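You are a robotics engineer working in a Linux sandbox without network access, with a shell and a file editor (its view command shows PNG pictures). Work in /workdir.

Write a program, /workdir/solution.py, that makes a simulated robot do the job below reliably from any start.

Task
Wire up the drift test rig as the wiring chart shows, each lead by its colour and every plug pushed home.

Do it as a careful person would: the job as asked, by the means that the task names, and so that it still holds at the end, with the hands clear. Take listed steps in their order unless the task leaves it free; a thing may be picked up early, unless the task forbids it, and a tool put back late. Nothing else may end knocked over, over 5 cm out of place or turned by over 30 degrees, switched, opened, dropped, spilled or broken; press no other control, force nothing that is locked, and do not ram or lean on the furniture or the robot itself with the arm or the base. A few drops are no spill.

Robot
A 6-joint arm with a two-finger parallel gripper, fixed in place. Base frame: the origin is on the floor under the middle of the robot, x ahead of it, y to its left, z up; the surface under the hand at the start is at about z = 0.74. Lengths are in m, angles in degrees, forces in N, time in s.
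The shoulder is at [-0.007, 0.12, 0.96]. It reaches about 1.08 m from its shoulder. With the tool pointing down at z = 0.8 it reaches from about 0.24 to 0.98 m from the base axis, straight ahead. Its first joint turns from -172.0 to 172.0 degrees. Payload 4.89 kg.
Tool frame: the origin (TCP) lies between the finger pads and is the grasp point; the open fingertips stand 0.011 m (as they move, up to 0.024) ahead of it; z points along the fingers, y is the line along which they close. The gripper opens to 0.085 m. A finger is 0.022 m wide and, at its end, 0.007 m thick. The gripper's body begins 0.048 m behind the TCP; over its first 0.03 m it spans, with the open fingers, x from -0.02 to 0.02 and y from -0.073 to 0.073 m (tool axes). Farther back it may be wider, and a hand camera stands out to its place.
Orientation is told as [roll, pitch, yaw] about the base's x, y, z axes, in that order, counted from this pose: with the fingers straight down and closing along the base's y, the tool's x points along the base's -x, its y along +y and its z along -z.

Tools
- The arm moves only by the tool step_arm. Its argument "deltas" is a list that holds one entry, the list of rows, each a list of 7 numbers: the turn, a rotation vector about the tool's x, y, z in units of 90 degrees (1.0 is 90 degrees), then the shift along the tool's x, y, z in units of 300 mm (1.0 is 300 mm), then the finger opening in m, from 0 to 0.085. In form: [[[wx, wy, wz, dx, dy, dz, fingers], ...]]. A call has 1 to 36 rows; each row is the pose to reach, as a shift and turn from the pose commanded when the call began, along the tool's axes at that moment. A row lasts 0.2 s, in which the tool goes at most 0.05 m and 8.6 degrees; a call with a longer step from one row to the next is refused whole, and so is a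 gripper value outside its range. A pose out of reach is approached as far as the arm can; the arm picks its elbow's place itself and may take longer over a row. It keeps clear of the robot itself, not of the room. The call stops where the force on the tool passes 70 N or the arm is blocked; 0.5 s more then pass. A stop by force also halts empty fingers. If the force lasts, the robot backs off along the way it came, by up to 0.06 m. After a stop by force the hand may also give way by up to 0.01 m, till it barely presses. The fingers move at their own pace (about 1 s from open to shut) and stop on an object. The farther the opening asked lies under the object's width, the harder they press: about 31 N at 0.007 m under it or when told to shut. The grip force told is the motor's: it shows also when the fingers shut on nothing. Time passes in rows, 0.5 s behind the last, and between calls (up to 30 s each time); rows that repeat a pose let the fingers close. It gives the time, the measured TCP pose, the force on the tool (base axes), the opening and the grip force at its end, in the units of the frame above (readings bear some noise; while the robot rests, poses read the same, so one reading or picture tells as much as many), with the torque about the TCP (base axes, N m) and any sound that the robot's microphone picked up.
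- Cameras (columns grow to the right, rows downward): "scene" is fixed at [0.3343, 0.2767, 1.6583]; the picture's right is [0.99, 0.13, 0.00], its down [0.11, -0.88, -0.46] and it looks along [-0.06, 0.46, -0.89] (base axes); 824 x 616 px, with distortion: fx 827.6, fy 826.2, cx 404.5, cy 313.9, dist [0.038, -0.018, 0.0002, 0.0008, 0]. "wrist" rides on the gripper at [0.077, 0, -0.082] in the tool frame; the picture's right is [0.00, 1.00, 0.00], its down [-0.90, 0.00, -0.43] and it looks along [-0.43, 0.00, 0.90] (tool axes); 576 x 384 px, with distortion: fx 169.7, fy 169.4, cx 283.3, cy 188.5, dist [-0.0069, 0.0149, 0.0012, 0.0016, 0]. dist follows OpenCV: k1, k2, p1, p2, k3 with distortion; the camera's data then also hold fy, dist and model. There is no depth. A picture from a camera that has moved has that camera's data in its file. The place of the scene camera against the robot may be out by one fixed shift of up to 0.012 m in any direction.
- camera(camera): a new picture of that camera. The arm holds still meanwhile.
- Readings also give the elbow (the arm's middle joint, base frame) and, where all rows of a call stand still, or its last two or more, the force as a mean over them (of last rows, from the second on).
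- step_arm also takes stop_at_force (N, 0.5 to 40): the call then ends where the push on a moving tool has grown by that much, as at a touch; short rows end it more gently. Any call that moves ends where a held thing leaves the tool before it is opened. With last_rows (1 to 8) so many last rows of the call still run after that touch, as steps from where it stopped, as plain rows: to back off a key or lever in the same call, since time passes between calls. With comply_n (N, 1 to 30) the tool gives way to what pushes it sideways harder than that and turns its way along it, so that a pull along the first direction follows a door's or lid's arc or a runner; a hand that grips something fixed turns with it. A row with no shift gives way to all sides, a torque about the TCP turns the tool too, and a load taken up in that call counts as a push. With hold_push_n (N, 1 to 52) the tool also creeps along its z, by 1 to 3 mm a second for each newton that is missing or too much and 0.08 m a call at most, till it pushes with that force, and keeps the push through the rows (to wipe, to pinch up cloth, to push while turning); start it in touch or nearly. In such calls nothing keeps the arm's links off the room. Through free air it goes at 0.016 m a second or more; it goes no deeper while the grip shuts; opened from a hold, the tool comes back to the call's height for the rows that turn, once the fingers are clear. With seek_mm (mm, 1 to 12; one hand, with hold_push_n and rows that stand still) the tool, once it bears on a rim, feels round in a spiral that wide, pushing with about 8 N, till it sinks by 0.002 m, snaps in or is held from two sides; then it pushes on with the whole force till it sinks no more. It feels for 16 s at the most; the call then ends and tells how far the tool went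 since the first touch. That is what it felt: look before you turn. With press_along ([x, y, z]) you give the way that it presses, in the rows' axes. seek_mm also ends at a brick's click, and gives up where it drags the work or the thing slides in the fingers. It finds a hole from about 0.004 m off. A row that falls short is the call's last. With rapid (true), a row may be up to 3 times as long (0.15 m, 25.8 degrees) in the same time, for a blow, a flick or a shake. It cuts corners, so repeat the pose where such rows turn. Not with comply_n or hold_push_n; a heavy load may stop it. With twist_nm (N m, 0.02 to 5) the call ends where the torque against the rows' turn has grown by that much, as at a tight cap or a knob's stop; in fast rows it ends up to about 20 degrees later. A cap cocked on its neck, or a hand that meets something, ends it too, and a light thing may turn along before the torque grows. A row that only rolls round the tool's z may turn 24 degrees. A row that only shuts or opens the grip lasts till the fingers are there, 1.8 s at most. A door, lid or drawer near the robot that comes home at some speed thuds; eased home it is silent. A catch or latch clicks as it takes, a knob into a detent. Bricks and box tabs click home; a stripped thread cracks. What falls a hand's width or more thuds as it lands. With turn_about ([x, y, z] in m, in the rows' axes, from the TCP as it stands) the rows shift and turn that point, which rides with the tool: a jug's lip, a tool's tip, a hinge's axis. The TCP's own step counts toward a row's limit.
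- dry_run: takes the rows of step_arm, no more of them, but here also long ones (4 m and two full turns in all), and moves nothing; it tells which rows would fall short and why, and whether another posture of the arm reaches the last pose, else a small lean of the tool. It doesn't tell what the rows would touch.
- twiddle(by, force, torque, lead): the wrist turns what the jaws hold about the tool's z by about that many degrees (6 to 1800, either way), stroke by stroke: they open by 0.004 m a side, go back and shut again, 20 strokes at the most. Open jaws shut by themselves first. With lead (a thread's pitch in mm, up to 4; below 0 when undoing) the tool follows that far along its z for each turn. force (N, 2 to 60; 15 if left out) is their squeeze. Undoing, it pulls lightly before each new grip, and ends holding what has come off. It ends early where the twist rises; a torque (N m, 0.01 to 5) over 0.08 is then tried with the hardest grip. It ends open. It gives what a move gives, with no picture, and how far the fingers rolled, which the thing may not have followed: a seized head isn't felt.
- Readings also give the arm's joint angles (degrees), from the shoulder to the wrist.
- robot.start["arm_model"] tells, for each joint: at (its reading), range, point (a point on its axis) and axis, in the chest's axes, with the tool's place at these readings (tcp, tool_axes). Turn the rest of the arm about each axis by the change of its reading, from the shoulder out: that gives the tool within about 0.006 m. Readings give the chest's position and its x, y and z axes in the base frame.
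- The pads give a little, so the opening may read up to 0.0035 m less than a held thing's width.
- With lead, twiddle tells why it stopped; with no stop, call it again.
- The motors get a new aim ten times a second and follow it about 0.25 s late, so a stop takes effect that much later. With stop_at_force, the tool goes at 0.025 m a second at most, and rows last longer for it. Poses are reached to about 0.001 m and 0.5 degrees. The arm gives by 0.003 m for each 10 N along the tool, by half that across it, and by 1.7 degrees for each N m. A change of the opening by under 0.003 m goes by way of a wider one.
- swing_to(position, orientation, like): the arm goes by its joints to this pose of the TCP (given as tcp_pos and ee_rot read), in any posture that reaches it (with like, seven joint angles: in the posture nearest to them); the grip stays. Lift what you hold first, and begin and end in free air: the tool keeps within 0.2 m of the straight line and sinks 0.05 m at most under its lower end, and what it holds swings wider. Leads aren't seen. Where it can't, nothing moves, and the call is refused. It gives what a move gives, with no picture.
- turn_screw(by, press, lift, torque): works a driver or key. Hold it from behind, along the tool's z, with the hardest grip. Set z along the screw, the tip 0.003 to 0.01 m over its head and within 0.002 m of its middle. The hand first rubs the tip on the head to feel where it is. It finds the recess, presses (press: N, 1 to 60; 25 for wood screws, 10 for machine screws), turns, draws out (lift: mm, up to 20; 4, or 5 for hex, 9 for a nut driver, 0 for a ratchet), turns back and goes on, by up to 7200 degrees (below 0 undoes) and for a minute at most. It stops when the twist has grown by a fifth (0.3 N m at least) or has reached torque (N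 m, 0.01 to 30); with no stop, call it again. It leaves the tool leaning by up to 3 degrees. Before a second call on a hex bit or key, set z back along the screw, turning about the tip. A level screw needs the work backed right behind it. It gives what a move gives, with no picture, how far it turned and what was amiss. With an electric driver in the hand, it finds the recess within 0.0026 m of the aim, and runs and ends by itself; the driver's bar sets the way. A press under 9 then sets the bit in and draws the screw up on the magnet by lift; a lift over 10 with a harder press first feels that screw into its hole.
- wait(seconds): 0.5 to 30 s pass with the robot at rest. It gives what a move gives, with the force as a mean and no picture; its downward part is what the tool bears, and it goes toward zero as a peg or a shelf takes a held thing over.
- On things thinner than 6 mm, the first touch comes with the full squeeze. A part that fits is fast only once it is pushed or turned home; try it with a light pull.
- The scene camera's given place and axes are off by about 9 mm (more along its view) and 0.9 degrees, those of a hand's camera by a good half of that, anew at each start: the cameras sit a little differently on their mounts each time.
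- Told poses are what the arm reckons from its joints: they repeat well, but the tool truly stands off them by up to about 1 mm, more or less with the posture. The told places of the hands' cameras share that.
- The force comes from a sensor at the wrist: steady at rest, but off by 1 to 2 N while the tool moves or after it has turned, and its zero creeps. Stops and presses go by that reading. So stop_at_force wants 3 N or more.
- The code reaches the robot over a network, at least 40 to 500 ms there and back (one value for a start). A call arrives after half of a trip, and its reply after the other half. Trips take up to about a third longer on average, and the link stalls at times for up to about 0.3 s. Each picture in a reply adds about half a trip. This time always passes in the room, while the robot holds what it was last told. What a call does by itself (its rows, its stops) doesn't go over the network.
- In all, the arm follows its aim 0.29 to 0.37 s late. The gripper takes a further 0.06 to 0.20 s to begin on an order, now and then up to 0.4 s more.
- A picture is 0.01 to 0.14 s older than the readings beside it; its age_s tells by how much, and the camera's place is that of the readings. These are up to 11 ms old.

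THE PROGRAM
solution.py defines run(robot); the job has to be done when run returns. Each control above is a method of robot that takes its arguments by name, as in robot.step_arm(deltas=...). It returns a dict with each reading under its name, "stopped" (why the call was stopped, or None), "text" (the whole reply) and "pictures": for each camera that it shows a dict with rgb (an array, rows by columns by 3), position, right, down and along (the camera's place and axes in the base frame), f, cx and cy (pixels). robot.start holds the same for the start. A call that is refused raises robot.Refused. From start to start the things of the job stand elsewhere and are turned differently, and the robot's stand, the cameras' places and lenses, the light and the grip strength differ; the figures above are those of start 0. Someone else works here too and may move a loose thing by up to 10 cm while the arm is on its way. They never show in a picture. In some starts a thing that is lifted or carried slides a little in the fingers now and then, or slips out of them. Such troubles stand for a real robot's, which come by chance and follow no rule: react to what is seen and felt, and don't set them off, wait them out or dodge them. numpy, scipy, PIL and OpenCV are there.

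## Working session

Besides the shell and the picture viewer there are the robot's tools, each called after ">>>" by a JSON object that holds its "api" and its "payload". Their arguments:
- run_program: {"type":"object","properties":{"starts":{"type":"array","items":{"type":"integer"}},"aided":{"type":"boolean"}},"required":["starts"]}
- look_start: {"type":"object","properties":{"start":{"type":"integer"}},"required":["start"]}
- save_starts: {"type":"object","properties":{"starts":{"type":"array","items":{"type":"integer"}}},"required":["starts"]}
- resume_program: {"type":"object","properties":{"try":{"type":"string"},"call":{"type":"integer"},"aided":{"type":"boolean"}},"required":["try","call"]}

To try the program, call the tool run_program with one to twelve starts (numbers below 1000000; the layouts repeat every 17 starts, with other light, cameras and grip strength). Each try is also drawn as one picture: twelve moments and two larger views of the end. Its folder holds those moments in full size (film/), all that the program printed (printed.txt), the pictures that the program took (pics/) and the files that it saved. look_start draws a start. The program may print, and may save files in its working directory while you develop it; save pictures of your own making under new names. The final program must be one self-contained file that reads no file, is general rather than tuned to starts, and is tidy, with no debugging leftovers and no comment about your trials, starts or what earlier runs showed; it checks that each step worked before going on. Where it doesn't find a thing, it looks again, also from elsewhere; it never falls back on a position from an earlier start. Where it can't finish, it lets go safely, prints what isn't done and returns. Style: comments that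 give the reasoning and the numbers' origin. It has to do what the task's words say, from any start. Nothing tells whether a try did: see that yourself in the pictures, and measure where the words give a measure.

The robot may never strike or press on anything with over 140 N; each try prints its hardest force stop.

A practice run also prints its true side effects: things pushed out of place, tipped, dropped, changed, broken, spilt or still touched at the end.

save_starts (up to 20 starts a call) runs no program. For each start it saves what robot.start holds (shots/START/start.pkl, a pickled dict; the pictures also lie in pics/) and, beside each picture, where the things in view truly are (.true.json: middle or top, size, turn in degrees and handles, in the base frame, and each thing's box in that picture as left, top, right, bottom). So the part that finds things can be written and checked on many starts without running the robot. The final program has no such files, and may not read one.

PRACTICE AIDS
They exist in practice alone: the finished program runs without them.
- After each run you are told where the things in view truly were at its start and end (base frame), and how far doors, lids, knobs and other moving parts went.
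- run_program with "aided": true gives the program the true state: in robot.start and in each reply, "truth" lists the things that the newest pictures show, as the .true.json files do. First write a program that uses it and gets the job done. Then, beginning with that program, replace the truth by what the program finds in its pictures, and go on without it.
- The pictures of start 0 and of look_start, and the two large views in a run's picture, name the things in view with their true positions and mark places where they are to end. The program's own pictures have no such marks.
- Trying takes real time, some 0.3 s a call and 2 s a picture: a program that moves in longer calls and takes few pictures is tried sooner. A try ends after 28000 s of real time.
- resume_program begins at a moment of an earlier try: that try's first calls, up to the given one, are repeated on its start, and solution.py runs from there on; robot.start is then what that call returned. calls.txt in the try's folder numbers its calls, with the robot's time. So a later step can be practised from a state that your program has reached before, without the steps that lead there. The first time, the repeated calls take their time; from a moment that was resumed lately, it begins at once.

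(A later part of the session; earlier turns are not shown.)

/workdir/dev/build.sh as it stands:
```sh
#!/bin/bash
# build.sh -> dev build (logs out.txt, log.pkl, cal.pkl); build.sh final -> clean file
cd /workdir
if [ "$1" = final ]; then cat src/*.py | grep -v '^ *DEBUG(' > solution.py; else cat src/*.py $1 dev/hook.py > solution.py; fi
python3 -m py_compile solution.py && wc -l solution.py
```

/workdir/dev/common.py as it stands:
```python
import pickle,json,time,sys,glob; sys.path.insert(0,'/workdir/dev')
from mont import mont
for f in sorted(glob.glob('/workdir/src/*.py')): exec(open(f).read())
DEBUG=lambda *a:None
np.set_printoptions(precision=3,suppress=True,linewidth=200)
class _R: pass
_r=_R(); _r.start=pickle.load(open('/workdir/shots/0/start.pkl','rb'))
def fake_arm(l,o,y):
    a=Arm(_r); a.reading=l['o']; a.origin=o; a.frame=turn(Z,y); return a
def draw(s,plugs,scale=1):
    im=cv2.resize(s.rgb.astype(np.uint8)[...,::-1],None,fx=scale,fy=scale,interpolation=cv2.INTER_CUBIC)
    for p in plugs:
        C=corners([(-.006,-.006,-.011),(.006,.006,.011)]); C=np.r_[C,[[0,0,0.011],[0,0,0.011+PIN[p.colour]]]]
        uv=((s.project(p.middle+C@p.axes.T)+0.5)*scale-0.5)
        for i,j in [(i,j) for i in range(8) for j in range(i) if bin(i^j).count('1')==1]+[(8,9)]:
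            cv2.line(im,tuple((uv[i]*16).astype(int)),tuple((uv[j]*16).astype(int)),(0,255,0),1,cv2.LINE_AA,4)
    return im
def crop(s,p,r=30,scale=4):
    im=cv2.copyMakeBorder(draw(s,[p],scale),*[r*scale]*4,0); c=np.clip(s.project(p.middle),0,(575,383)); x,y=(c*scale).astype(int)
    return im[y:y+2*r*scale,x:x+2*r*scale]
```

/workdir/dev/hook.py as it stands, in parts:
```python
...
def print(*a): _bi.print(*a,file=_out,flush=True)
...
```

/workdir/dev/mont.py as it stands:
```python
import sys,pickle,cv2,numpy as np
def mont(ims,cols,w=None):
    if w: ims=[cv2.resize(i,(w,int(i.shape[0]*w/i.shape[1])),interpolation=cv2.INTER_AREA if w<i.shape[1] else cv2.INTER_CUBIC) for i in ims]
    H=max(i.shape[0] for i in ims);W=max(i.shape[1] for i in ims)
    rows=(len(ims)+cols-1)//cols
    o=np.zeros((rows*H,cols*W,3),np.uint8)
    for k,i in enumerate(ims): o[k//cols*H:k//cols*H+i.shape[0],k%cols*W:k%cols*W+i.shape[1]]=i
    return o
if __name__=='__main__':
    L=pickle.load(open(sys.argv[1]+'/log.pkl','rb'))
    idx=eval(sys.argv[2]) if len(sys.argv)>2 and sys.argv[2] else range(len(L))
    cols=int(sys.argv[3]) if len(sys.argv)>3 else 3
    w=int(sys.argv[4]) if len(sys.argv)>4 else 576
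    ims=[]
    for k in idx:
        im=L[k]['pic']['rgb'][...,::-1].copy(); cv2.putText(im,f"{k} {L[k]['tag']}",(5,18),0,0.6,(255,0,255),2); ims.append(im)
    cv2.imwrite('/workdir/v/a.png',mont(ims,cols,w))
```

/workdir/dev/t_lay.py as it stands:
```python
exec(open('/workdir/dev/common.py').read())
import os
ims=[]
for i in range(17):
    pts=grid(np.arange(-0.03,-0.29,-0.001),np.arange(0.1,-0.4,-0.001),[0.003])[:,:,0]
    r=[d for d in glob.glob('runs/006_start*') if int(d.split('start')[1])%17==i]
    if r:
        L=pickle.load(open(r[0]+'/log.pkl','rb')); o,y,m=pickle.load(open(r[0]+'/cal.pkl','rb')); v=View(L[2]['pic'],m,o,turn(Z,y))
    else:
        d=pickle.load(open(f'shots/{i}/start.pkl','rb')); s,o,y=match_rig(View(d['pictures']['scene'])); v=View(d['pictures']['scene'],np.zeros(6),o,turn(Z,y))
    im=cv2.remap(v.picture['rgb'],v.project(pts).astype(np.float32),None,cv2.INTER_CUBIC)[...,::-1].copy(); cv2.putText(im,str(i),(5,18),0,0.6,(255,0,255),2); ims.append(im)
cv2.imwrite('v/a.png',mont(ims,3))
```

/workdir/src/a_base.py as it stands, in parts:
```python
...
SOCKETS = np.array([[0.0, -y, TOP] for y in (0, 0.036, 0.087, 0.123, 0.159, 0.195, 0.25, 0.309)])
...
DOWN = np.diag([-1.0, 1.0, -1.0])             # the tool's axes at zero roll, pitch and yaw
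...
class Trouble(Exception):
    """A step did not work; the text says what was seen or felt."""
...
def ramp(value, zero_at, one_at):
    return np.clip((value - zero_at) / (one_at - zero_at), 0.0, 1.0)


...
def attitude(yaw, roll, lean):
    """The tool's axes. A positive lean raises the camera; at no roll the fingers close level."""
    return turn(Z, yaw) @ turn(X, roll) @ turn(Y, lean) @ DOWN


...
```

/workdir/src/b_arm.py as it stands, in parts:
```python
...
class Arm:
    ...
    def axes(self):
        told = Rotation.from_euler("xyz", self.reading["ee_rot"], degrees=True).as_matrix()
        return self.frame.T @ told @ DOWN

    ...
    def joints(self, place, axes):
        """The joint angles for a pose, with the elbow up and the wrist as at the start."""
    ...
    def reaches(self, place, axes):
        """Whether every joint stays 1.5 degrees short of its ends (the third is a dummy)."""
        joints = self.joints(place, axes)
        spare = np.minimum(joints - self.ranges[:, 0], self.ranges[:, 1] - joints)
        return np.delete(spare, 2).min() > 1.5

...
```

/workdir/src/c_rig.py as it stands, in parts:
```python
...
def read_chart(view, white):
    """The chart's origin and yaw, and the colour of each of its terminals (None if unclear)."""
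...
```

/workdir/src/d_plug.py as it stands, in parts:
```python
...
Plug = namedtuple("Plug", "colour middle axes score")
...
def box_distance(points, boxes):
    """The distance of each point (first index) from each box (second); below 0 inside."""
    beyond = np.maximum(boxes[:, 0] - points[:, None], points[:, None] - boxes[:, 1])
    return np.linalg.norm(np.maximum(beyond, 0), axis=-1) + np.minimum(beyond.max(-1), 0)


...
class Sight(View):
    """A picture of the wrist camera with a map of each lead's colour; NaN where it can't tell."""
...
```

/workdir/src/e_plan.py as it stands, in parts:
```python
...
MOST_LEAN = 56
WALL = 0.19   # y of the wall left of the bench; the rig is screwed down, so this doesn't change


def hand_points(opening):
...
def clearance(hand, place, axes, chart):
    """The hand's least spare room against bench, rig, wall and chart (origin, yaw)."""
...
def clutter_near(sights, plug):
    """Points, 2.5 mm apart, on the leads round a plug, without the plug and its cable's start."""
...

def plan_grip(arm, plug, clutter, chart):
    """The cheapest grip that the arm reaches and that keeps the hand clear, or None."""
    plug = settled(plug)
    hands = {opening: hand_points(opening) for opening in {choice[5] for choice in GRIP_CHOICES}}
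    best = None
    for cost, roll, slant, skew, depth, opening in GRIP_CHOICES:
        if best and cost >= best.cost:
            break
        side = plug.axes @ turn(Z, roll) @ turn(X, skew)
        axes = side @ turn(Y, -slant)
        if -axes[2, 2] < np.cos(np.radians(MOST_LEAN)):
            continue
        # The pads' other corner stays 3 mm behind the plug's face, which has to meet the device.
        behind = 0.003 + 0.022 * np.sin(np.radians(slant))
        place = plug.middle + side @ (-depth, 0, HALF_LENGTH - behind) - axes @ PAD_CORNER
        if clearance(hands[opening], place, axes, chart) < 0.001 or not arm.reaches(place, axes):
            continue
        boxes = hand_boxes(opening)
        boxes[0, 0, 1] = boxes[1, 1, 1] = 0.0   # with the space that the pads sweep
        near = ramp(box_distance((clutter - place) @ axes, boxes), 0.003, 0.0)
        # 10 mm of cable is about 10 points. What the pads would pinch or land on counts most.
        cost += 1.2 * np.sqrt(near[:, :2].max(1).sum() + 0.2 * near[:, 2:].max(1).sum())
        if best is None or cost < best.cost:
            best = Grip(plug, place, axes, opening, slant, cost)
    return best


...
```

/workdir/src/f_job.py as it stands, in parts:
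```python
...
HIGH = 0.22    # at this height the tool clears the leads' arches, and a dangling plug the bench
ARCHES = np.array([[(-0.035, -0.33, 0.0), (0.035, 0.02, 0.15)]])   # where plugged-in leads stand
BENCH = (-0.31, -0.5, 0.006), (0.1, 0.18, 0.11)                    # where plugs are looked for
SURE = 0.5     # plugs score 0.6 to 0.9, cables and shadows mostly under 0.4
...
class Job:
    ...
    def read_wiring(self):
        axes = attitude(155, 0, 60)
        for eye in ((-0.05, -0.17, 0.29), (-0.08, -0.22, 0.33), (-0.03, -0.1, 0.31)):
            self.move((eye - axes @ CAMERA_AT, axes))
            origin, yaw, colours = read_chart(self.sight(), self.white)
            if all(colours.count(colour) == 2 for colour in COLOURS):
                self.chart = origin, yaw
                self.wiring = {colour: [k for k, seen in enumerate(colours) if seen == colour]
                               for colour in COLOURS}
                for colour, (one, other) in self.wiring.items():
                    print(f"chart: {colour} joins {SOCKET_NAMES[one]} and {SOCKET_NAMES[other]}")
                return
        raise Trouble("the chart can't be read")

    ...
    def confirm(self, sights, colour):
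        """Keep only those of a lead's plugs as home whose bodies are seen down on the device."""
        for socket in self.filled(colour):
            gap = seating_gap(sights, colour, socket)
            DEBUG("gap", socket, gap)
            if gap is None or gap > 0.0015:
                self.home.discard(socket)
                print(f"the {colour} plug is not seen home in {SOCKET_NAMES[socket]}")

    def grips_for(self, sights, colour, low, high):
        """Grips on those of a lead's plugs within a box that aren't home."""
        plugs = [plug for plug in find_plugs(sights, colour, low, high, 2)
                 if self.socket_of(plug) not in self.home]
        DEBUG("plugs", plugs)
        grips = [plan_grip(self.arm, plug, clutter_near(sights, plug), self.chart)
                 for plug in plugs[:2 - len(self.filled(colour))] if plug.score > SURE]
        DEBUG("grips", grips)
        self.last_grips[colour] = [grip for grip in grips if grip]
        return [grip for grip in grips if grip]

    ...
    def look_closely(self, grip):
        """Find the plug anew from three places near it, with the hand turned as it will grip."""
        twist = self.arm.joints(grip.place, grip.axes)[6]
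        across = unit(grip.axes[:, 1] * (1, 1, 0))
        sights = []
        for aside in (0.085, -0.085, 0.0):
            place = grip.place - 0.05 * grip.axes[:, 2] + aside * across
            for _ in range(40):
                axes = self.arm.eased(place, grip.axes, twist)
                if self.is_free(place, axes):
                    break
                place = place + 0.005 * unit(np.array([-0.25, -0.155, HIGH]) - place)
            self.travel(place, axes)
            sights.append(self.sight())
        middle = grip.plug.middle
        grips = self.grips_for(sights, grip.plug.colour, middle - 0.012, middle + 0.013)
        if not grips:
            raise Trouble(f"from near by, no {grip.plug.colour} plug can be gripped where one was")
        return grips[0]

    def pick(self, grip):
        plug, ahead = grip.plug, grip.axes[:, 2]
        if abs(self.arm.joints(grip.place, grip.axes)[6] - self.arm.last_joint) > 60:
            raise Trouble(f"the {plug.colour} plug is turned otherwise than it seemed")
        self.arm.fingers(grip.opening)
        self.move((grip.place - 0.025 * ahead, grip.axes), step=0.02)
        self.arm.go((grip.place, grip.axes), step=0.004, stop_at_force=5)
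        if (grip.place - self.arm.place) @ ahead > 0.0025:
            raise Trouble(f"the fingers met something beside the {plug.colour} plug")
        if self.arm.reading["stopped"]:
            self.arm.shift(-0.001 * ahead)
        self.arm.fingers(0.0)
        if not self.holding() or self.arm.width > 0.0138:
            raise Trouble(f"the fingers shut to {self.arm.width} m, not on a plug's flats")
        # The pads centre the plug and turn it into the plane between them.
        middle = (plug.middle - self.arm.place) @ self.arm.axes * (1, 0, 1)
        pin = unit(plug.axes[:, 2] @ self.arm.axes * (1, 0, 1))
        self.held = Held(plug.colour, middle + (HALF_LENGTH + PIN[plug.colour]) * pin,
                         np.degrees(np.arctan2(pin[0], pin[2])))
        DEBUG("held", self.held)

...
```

View /workdir/v/a.png

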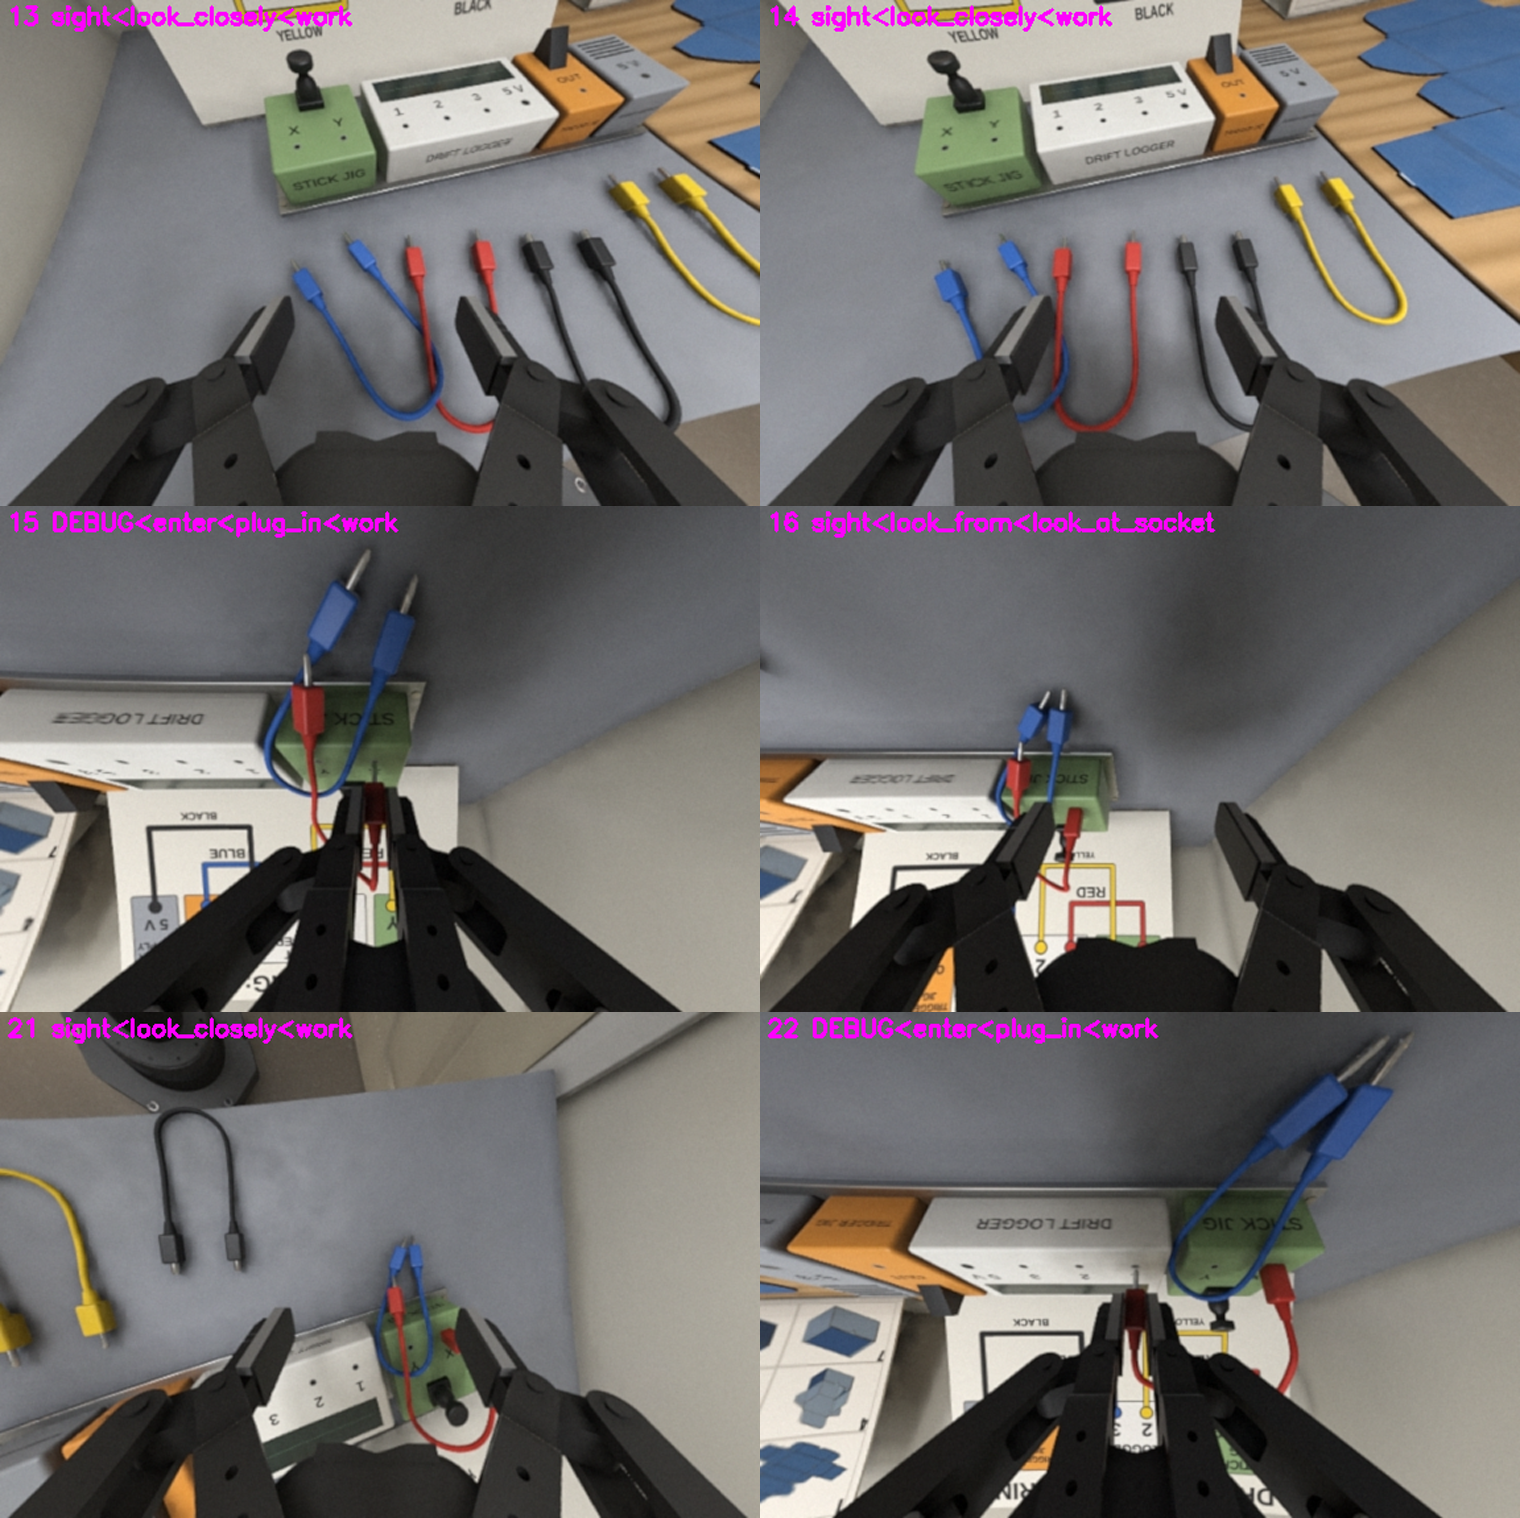

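```bash
cd /workdir && sed -i "s/%17==i\]/%17==i and os.path.exists(d+'\/cal.pkl')]/" dev/t_lay.py && python3 dev/t_lay.py && echo ok
```

```text
ok
```

View /workdir/v/a.png

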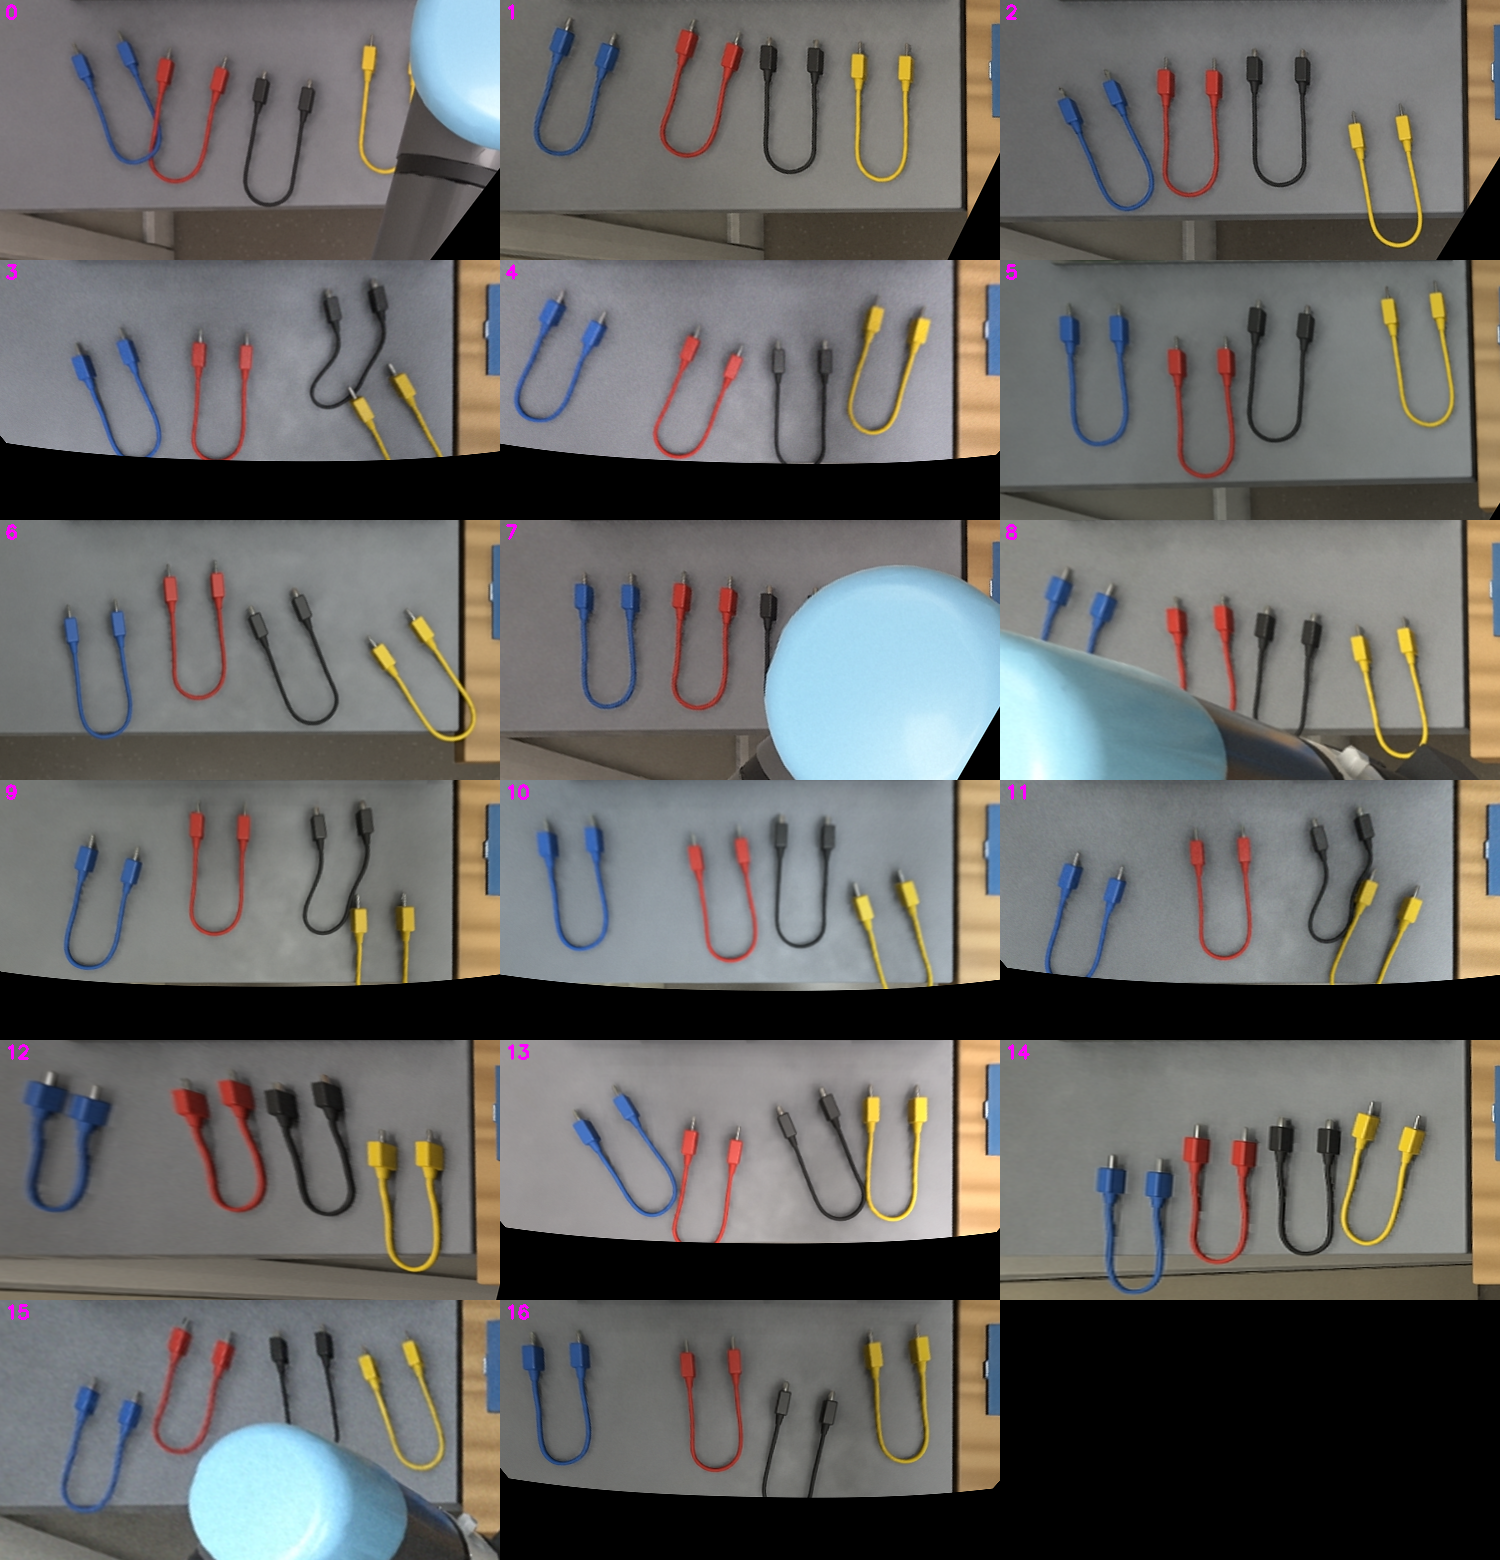

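```bash
cd /workdir && cat >> dev/common.py <<'EOF'
def load(run_):
    run_=glob.glob(f'/workdir/runs/{run_}')[0]
    L=pickle.load(open(run_+'/log.pkl','rb')); o,y,m,*w=pickle.load(open(run_+'/cal.pkl','rb')); w=w[0] if w else np.ones(3)
    return L,(lambda k: Sight(L[k]['pic'],m,fake_arm(L[k],o,y),w)),fake_arm(L[0],o,y),w
EOF
cat > /tmp/t.py <<'EOF'
exec(open('/workdir/dev/common.py').read())
L,S,a,w=load('007_start0')
for k in (5,6,7): print(read_chart(S(k),w))
ims=[]
for k,s,c in [(22,0,'red'),(23,2,'red'),(24,2,'red'),(25,2,'red'),(36,2,'red'),(37,3,'yellow'),(38,3,'yellow'),(39,3,'yellow')]:
    p=Plug(c,SOCKETS[s]+0.011*Z,DOWN,1); v=S(k)
    ims.append(crop(v,p,22,8))
cv2.imwrite('v/a.png',mont(ims+[cv2.resize(L[k]['pic']['rgb'][...,::-1],(352,235)) for k in (5,6,7)],4))
EOF
python3 /tmp/t.py
```

```text
(array([ 0.098, -0.147,  0.   ]), np.float64(18.25), [None, None, 'red', None, None, None, None, None])
(array([ 0.095, -0.142,  0.   ]), np.float64(16.5), [None, None, None, 'yellow', 'blue', None, 'blue', 'black'])
(array([ 0.12, -0.11,  0.  ]), np.float64(2.0), ['red', 'yellow', 'red', 'yellow', 'blue', 'black', 'blue', 'black'])
```

View /workdir/v/a.png

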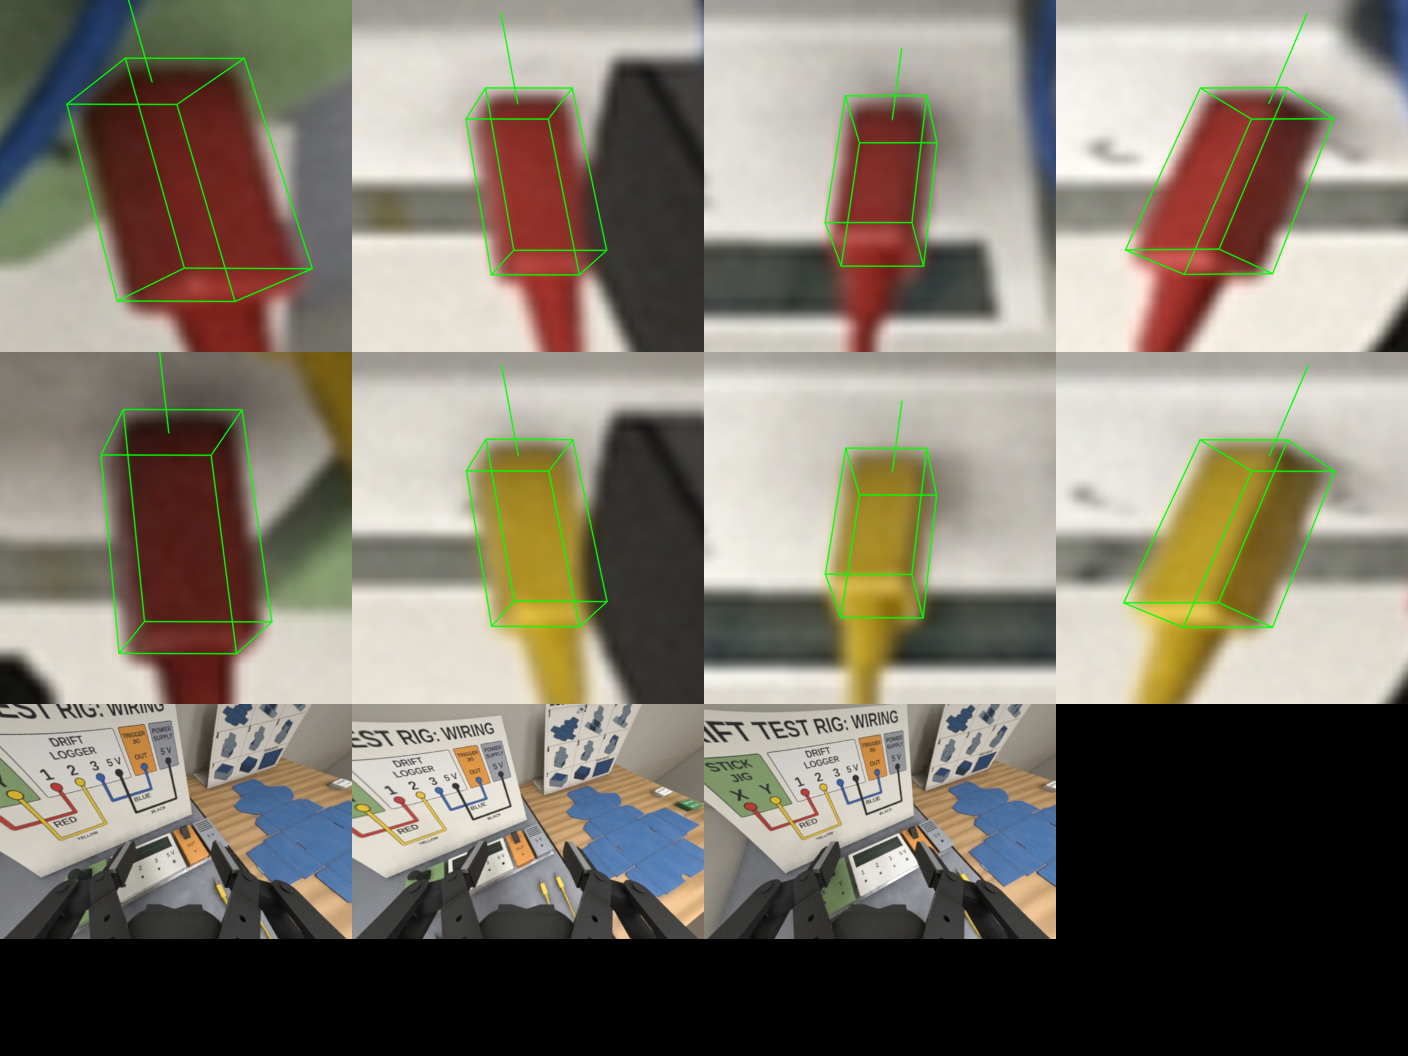

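```bash
cd /workdir && cat > dev/ed.py <<'EOF'
def rep(f,old,new,n=1):
    p='/workdir/src/'+f+'.py'; s=open(p).read(); assert s.count(old)>=1,(f,old[:60]); assert n!=1 or s.count(old)==1,('many',old[:60]); open(p,'w').write(s.replace(old,new))
def between(f,a,b,new):
    p='/workdir/src/'+f+'.py'; s=open(p).read(); i=s.index(a); j=s.index(b,i+1) if b else len(s); open(p,'w').write(s[:i]+new+s[j:])
EOF
python3 - <<'EOF'
exec(open('/workdir/dev/ed.py').read())
rep('f_job','''        axes = attitude(155, 0, 60)
        for eye in ((-0.05, -0.17, 0.29), (-0.08, -0.22, 0.33), (-0.03, -0.1, 0.31)):''','''        axes = attitude(160, 0, 60)
        for eye in ((-0.07, -0.04, 0.3), (-0.05, -0.1, 0.31), (-0.12, 0.0, 0.33)):''')
rep('f_job','gap > 0.0015','gap > 0.004')
rep('e_plan','def plan_grip(arm, plug, clutter, chart):\n    """The cheapest grip that the arm reaches and that keeps the hand clear, or None."""','def plan_grip(arm, plug, clutter, chart, most_twist):\n    """The cheapest grip that keeps the hand clear, within that turn of the wrist, or None."""')
rep('e_plan','''        if clearance(hands[opening], place, axes, chart) < 0.001 or not arm.reaches(place, axes):
            continue
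''','''        if (clearance(hands[opening], place, axes, chart) < 0.001 or not arm.reaches(place, axes)
                or abs(arm.joints(place, axes)[6] - arm.last_joint) > most_twist):
            continue
        # The hand's bulk should keep out of where the plugged-in leads stand.
        bulk = place + hands[opening][0][6 * 64:] @ axes.T
        cost += 4 * ramp(box_distance(bulk, ARCHES).min(), 0.0, -0.025)
''')
rep('e_plan','''so this doesn't change
''','''so this doesn't change
ARCHES = np.array([[(-0.035, -0.33, 0.0), (0.035, 0.02, 0.15)]])   # where plugged-in leads stand
''')
rep('f_job','''ARCHES = np.array([[(-0.035, -0.33, 0.0), (0.035, 0.02, 0.15)]])   # where plugged-in leads stand
''','')
rep('f_job','def grips_for(self, sights, colour, low, high):','def grips_for(self, sights, colour, low, high, most_twist=360):')
rep('f_job','clutter_near(sights, plug), self.chart)','clutter_near(sights, plug), self.chart, most_twist)')
rep('f_job','middle - 0.012, middle + 0.013)','middle - 0.012, middle + 0.013, 60)')
rep('f_job','''        if abs(self.arm.joints(grip.place, grip.axes)[6] - self.arm.last_joint) > 60:
            raise Trouble(f"the {plug.colour} plug is turned otherwise than it seemed")
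''','')
EOF
cat > dev/sum.sh <<'EOF'
#!/bin/bash
# short account of runs
for d in /workdir/runs/$1; do echo "== $(basename $d)"; grep -v '^   \.\|^  > \(plugs\|grips\|press\|seating\|buried\|held\)\|^chart' $d/out.txt | grep -v "{'heard': 'snap'}" | sed 's/the \(.*\) plug has snapped into /OK \1 /; s/  > hover .*true-belief/ hov/; s/  > gap \(.\) \(......\).*/gap\1=\2/' | cut -c1-${2:-230} | awk '/^(OK| hov|gap)/{printf "%s; ",$0; n=1; next}{if(n)print ""; n=0; print}'; done
EOF
chmod +x dev/sum.sh; dev/build.sh
```

```text
1205 solution.py
```

>>> {"api": "run_program", "payload": {"starts": [1,2,3,4], "aided": true}}

```text
start 1: the program ran to its end; ended at 23 s after 13 calls; force stops 0; side effects: none; picture: runs/008_start1/film.png
truly, at the start (base frame, m): red lead middle [0.411, 0.664, 0.743]; red plug middle [0.463, 0.718, 0.746], turned -62.0 degrees; red plug middle [0.484, 0.677, 0.746], turned -62.0 degrees; yellow lead middle [0.527, 0.517, 0.743]; yellow plug middle [0.564, 0.582, 0.746], turned -47.0 degrees; yellow plug middle [0.595, 0.548, 0.746], turned -47.0 degrees; blue lead middle [0.325, 0.753, 0.743]; blue plug middle [0.378, 0.805, 0.746], turned -64.0 degrees; blue plug middle [0.399, 0.763, 0.746], turned -64.0 degrees; black lead middle [0.47, 0.586, 0.743]; black plug middle [0.506, 0.65, 0.746], turned -48.0 degrees; black plug middle [0.537, 0.615, 0.746], turned -48.0 degrees; door lever middle [0.012, 0.75, 1.021], turned to -0.0 degrees (shut 0.0, open 40.0); door middle [-0.192, 0.546, 0.999], turned to 0.0 degrees (shut 0.0, open 100.0)
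truly, at the end (base frame, m): red lead middle [0.411, 0.664, 0.743]; red plug middle [0.463, 0.718, 0.746], turned -62.0 degrees; red plug middle [0.484, 0.677, 0.746], turned -62.0 degrees; yellow lead middle [0.527, 0.517, 0.743]; yellow plug middle [0.564, 0.582, 0.746], turned -47.0 degrees; yellow plug middle [0.595, 0.548, 0.746], turned -47.0 degrees; blue lead middle [0.325, 0.753, 0.743]; blue plug middle [0.378, 0.805, 0.746], turned -64.0 degrees; blue plug middle [0.399, 0.763, 0.746], turned -64.0 degrees; black lead middle [0.47, 0.586, 0.743]; black plug middle [0.506, 0.65, 0.746], turned -48.0 degrees; black plug middle [0.537, 0.615, 0.746], turned -48.0 degrees; wiring chart middle [0.676, 0.905, 0.873], turned -45.0 degrees; door lever middle [0.012, 0.75, 1.021], turned to -0.0 degrees (shut 0.0, open 40.0); blue mailer left inner wall middle [0.677, 0.463, 0.741], turned to -0.0 degrees (shut 90.0, open 0.0)
truly, parts that move: door lever turns from 0 (shut) to 40 (open) degrees: -0 at the start, -0 to -0 on the way, -0 at the end; door turns from 0 (shut) to 100 (open) degrees: 0 at the start, 0 to 0 on the way, 0 at the end; blue mailer left inner wall turns from 90 (shut) to 0 (open) degrees: -0 at the start, -0 to -0 on the way, -0 at the end; blue mailer left wall top turns from 90 (shut) to 0 (open) degrees: -0 at the start, -0 to -0 on the way, -0 at the end; blue mailer left outer wall turns from 90 (shut) to 0 (open) degrees: -0 at the start, -0 to -0 on the way, -0 at the end

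start 2: the program ran to its end; ended at 651 s after 327 calls; force stops 0; side effects: none; picture: runs/008_start2/film.png
truly, at the start (base frame, m): red lead middle [0.317, 0.569, 0.743]; red plug middle [0.353, 0.634, 0.746], turned -46.0 degrees; red plug middle [0.385, 0.601, 0.746], turned -46.0 degrees; yellow lead middle [0.421, 0.396, 0.743]; yellow plug middle [0.444, 0.468, 0.746], turned -36.0 degrees; yellow plug middle [0.481, 0.44, 0.746], turned -36.0 degrees; blue lead middle [0.261, 0.606, 0.743]; blue plug middle [0.269, 0.68, 0.746], turned -24.0 degrees; blue plug middle [0.311, 0.662, 0.746], turned -24.0 degrees; black lead middle [0.386, 0.517, 0.743]; black plug middle [0.42, 0.581, 0.746], turned -46.0 degrees; black plug middle [0.452, 0.548, 0.746], turned -46.0 degrees; door lever middle [-0.059, 0.679, 1.021], turned to -0.0 degrees (shut 0.0, open 40.0); door middle [-0.263, 0.475, 0.999], turned to 0.0 degrees (shut 0.0, open 100.0)
truly, at the end (base frame, m): red lead middle [0.411, 0.735, 0.864]; red plug middle [0.438, 0.7, 0.796], turned 135.0 degrees; red plug middle [0.377, 0.761, 0.796], turned 135.0 degrees; yellow lead middle [0.436, 0.708, 0.865]; yellow plug middle [0.464, 0.675, 0.796], turned 134.0 degrees; yellow plug middle [0.402, 0.736, 0.796], turned 135.0 degrees; blue lead middle [0.526, 0.621, 0.863]; blue plug middle [0.554, 0.585, 0.795], turned 134.0 degrees; blue plug middle [0.489, 0.649, 0.796], turned 135.0 degrees; black lead middle [0.558, 0.586, 0.862]; black plug middle [0.595, 0.543, 0.798], turned 135.0 degrees; black plug middle [0.514, 0.623, 0.798], turned 136.0 degrees; blue mailer left inner wall middle [0.606, 0.392, 0.741], turned to -0.0 degrees (shut 90.0, open 0.0);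 blue mailer left wall top middle [0.633, 0.366, 0.741], turned to -0.0 degrees (shut 90.0, open 0.0); blue mailer left outer wall middle [0.66, 0.338, 0.741], turned to -0.0 degrees (shut 90.0, open 0.0); blue mailer left back ear middle [0.732, 0.387, 0.741], turned to 0.0 degrees (shut 90.0, open 0.0)
truly, parts that move: door lever turns from 0 (shut) to 40 (open) degrees: -0 at the start, -0 to -0 on the way, -0 at the end; door turns from 0 (shut) to 100 (open) degrees: 0 at the start, 0 to 0 on the way, 0 at the end; blue mailer left inner wall turns from 90 (shut) to 0 (open) degrees: -0 at the start, -0 to -0 on the way, -0 at the end; blue mailer left wall top turns from 90 (shut) to 0 (open) degrees: -0 at the start, -0 to -0 on the way, -0 at the end; blue mailer left outer wall turns from 90 (shut) to 0 (open) degrees: -0 at the start, -0 to -0 on the way, -0 at the end; blue mailer left back ear turns from 90 (shut) to 0 (open) degrees: 0 at the start, 0 to 0 on the way, 0 at the end; blue mailer left front ear turns from 90 (shut) to 0 (open) degrees: -0 at the start, -0 to -0 on the way, -0 at the end

start 3: the program ran to its end; ended at 602 s after 388 calls; force stops 0; side effects: none; picture: runs/008_start3/film.png
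truly, at the start (base frame, m): red lead middle [0.253, 0.54, 0.743]; red plug middle [0.29, 0.605, 0.746], turned -48.0 degrees; red plug middle [0.321, 0.57, 0.746], turned -48.0 degrees; yellow lead middle [0.368, 0.38, 0.743]; yellow plug middle [0.365, 0.455, 0.746], turned -15.0 degrees; yellow plug middle [0.409, 0.442, 0.746], turned -15.0 degrees; blue lead middle [0.19, 0.603, 0.743]; blue plug middle [0.2, 0.677, 0.746], turned -26.0 degrees; blue plug middle [0.242, 0.657, 0.746], turned -26.0 degrees; black lead middle [0.381, 0.489, 0.743]; black plug middle [0.413, 0.542, 0.746], turned -32.0 degrees; black plug middle [0.451, 0.517, 0.746], turned -32.0 degrees; door lever middle [-0.13, 0.679, 1.021], turned to -0.0 degrees (shut 0.0, open 40.0); door middle [-0.334, 0.475, 0.999], turned to -0.0 degrees (shut 0.0, open 100.0)
truly, at the end (base frame, m): red lead middle [0.341, 0.734, 0.864]; red plug middle [0.368, 0.7, 0.796], turned 135.0 degrees; red plug middle [0.306, 0.761, 0.796], turned 134.0 degrees; yellow lead middle [0.365, 0.707, 0.865]; yellow plug middle [0.393, 0.674, 0.796], turned 136.0 degrees; yellow plug middle [0.332, 0.736, 0.796], turned 135.0 degrees; blue lead middle [0.454, 0.62, 0.864]; blue plug middle [0.483, 0.585, 0.796], turned 136.0 degrees; blue plug middle [0.419, 0.649, 0.796], turned 135.0 degrees; black lead middle [0.495, 0.582, 0.859]; black plug middle [0.524, 0.543, 0.798], turned 135.0 degrees; black plug middle [0.444, 0.624, 0.798], turned 135.0 degrees; wiring chart middle [0.506, 0.858, 0.873], turned -49.0 degrees; blue mailer left inner wall middle [0.535, 0.392, 0.741], turned to -0.0 degrees (shut 90.0, open 0.0); blue mailer left wall top middle [0.562, 0.365, 0.741], turned to -0.0 degrees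 (shut 90.0, open 0.0); blue mailer left outer wall middle [0.59, 0.338, 0.741], turned to -0.0 degrees (shut 90.0, open 0.0)
truly, parts that move: door lever turns from 0 (shut) to 40 (open) degrees: -0 at the start, -0 to -0 on the way, -0 at the end; door turns from 0 (shut) to 100 (open) degrees: -0 at the start, -0 to -0 on the way, -0 at the end; blue mailer left inner wall turns from 90 (shut) to 0 (open) degrees: -0 at the start, -0 to -0 on the way, -0 at the end; blue mailer left wall top turns from 90 (shut) to 0 (open) degrees: -0 at the start, -0 to -0 on the way, -0 at the end; blue mailer left outer wall turns from 90 (shut) to 0 (open) degrees: -0 at the start, -0 to -0 on the way, -0 at the end; blue mailer left back ear turns from 90 (shut) to 0 (open) degrees: 0 at the start, 0 to 0 on the way, 0 at the end; blue mailer left front ear turns from 90 (shut) to 0 (open) degrees: -0 at the start, -0 to -0 on the way, -0 at the end; blue mailer left lid wing turns from 90 (shut) to 0 (open) degrees: 0 at the start, 0 to 0 on the way, 0 at the end

start 4: the program ran to its end; ended at 480 s after 306 calls; force stops 0; side effects: none; picture: runs/008_start4/film.png
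truly, at the start (base frame, m): red lead middle [0.444, 0.567, 0.743]; red plug middle [0.501, 0.614, 0.746], turned -68.0 degrees; red plug middle [0.518, 0.572, 0.746], turned -68.0 degrees; yellow lead middle [0.599, 0.451, 0.743]; yellow plug middle [0.648, 0.508, 0.746], turned -59.0 degrees; yellow plug middle [0.672, 0.468, 0.746], turned -59.0 degrees; blue lead middle [0.37, 0.691, 0.743]; blue plug middle [0.43, 0.736, 0.746], turned -71.0 degrees; blue plug middle [0.444, 0.692, 0.746], turned -71.0 degrees; black lead middle [0.518, 0.479, 0.743]; black plug middle [0.551, 0.544, 0.746], turned -45.0 degrees; black plug middle [0.584, 0.511, 0.746], turned -45.0 degrees; door lever middle [0.082, 0.679, 1.021], turned to -0.0 degrees (shut 0.0, open 40.0); door middle [-0.122, 0.475, 0.999], turned to 0.0 degrees (shut 0.0, open 100.0)
truly, at the end (base frame, m): red lead middle [0.553, 0.735, 0.864]; red plug middle [0.58, 0.7, 0.795], turned 135.0 degrees; red plug middle [0.518, 0.762, 0.796], turned 135.0 degrees; yellow lead middle [0.577, 0.707, 0.865]; yellow plug middle [0.605, 0.674, 0.796], turned 136.0 degrees; yellow plug middle [0.544, 0.736, 0.795], turned 135.0 degrees; blue lead middle [0.67, 0.623, 0.863]; blue plug middle [0.695, 0.585, 0.796], turned 134.0 degrees; blue plug middle [0.631, 0.649, 0.796], turned 135.0 degrees; black lead middle [0.695, 0.583, 0.854]; black plug middle [0.656, 0.624, 0.798], turned 135.0 degrees; black plug middle [0.737, 0.544, 0.798], turned 134.0 degrees; wiring chart middle [0.77, 0.826, 0.873], turned -45.0 degrees; blue mailer left inner wall middle [0.748, 0.392, 0.741], turned to -0.0 degrees (shut 90.0, open 0.0); blue mailer left wall top middle [0.774, 0.365, 0.741], turned to -0.0 degrees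 (shut 90.0, open 0.0); blue mailer left outer wall middle [0.802, 0.338, 0.741], turned to -0.0 degrees (shut 90.0, open 0.0)
truly, parts that move: door lever turns from 0 (shut) to 40 (open) degrees: -0 at the start, -0 to -0 on the way, -0 at the end; door turns from 0 (shut) to 100 (open) degrees: 0 at the start, 0 to 0 on the way, 0 at the end; blue mailer left inner wall turns from 90 (shut) to 0 (open) degrees: -0 at the start, -0 to -0 on the way, -0 at the end; blue mailer left wall top turns from 90 (shut) to 0 (open) degrees: -0 at the start, -0 to -0 on the way, -0 at the end; blue mailer left outer wall turns from 90 (shut) to 0 (open) degrees: -0 at the start, -0 to -0 on the way, -0 at the end; blue mailer left front ear turns from 90 (shut) to 0 (open) degrees: -0 at the start, -0 to -0 on the way, -0 at the end; blue mailer left back ear turns from 90 (shut) to 0 (open) degrees: 0 at the start, 0 to 0 on the way, 0 at the end; blue mailer left lid wing turns from 90 (shut) to 0 (open) degrees: 0 at the start, 0 to 0 on the way, 0 at the end
```

```bash
cd /workdir; dev/sum.sh '008*'
```

```text
== 008_start1
  > cal [0.4474 0.8319 0.7401] 45.017896959677124 [8, 8, 8, 6, 7] [-0.0033  0.0011  0.0048 -0.0028  0.0039 -0.0099]
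   ! #13 t=23.1 move<travel<look_from<look_at_bench<next_grip [0.4005, 0.7349, 0.9594] [-0.4, 30.1, 118.4] F [0.0, -1.6, 0.1] w 0.0851 0.1 q7 -51.8  {'out of reach, approached as far as the arm can': 'row 17 (row 17: joint 3 at it
the arm did not arrive: out of reach
[]
real 28 cpu 2
== 008_start2
  > cal [0.3771 0.7625 0.7403] 44.99728182790732 [8, 8, 8, 6, 7] [-0.0009  0.0043 -0.0072  0.0015  0.0043  0.0042]
 hov [-2.2 -0.7 -0.9] tilt 32; 
  > caught [-4.468751148126668; 3.500396946678629; -0.32520202719972763] 
  > caught [-3.641633129443855; 4.122416092192376; 0.5726877230420138] 
  > caught [-4.009306514959666; 2.9769648323968916; -0.5020253510845679] 
  > gap 2 None 
the red plug is not seen home in logger 1
 hov [-0.9 -0.7 -0.8] tilt 4; OK red logger 1; gap2=0.0019;  hov [-0.5 -0.  -0.8] tilt 2; OK red stick jig X;  hov [ 0.5  0.2 -0.5] tilt 1; OK yellow stick jig Y; gap1=0.0010;  hov [-0.5  0.3 -3.1] tilt 5; OK yellow logger 2;  hov [ 0.1 -0.3 -1. ] tilt 1; OK blue logger 3; gap4=0.0013;  hov [-0.6 -0.5 -1. ] tilt 1; OK blue trigger jig OUT;  hov [-0.1 -0.1 -0.5] tilt 1; OK black power supply 5 V; gap7=0.0001;  hov [-0.3  0.6  0.5] tilt 2; OK black logger 5 V; gap0=0.0016; gap2=0.0004; gap1=0.0004; gap3=0.0016; gap4=0.0010; gap6=0.0025; gap5=-0.000; gap7=0.0019; 
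[0, 1, 2, 3, 4, 5, 6, 7]
real 832 cpu 54
== 008_start3
  > cal [0.3064 0.7609 0.7401] 44.966511515306244 [8, 8, 8, 6, 6] [-0.0044  0.0002 -0.0035  0.0091 -0.0029  0.0011]
 hov [ 0.2 -0.4 -1.9] tilt 1; OK red logger 1; gap2=0.0019;  hov [ 0.4 -0.1  0.2] tilt 3; OK red stick jig X;  hov [ 0.  -0.3 -0.9] tilt 1; OK yellow stick jig Y; gap1=0.0013;  hov [ 0.4 -0.3 -1.2] tilt 2; OK yellow logger 2;  hov [ 0.3 -0.3 -0.4] tilt 1; OK black logger 5 V; gap5=0.0007;  hov [-0.   0.5  1.5] tilt 2; OK black power supply 5 V;  hov [-0.3  0.2 -2. ] tilt 6;  hov [-0.2 -0.4 -1. ] tilt 6; OK blue logger 3; gap4=0.0007;  hov [ 1.  -0.1 -1.9] tilt 0; OK blue trigger jig OUT; gap0=0.0016; gap2=0.0016; gap1=0.0013; gap3=0.0019; gap4=0.0016; 
  > gap 6 None 
the blue plug is not seen home in trigger jig OUT
gap5=0.0016; gap7=0.0016; gap4=0.0010; 
trying again: from near by, no blue plug can be gripped where one was
gap4=0.0013; 
  > caught [-5.078480612371449; 0.9604665090243109; -2.0514854959150997] 
  > caught [-3.0419390377007565; 5.549973097358587; 1.1306680588841664] 
  > caught [-1.9735673766458213; 4.737416244168187; 1.236118251669603] 
gap0=0.0025; gap2=0.0016; gap1=0.0007; gap3=0.0025; gap4=0.0013; 
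  > gap 6 None 
the blue plug is not seen home in trigger jig OUT
gap5=-0.000; gap7=0.0013; gap4=0.0013; 
no plug that is still loose can be seen and gripped
[0, 1, 2, 3, 4, 5, 7]
real 814 cpu 62
== 008_start4
  > cal [0.5185 0.762  0.7398] 44.934987737067736 [8, 8, 8, 6, 5] [ 0.0047  0.0031 -0.0021  0.0047 -0.0099  0.0037]
 hov [ 0.4 -0.5 -0.7] tilt 1; OK red stick jig X; gap0=0.0025;  hov [-0.4  0.  -1.1] tilt 2; OK red logger 1;  hov [ 0.7 -0.7  0.6] tilt 1; OK blue logger 3; gap4=0.0013;  hov [-0.5 -0.8 -0.7] tilt 2; OK blue trigger jig OUT;  hov [ 0.5 -0.5 -0.4] tilt 2; OK yellow stick jig Y; gap1=0.0013;  hov [ 0.9 -1.1 -0.1] tilt 4;  hov [ 0.9 -1.1  0.5] tilt 5;  hov [ 1.2 -0.7  0.2] tilt 4; OK yellow logger 2;  hov [0.3 0.1 0.4] tilt 0; OK black logger 5 V; gap5=0.0007;  hov [-2.5 -0.5  0.2] tilt 6;  hov [-2.3 -1.   0.1] tilt 5; OK black power supply 5 V; gap0=0.0019; gap2=0.0016; gap1=0.0016; gap3=0.0028; gap4=0.0007; 
  > gap 6 None 
the blue plug is not seen home in trigger jig OUT
gap5=-0.000; gap7=0.0013; gap4=0.0007; 
no plug that is still loose can be seen and gripped
[0, 1, 2, 3, 4, 5, 7]
real 707 cpu 45
```

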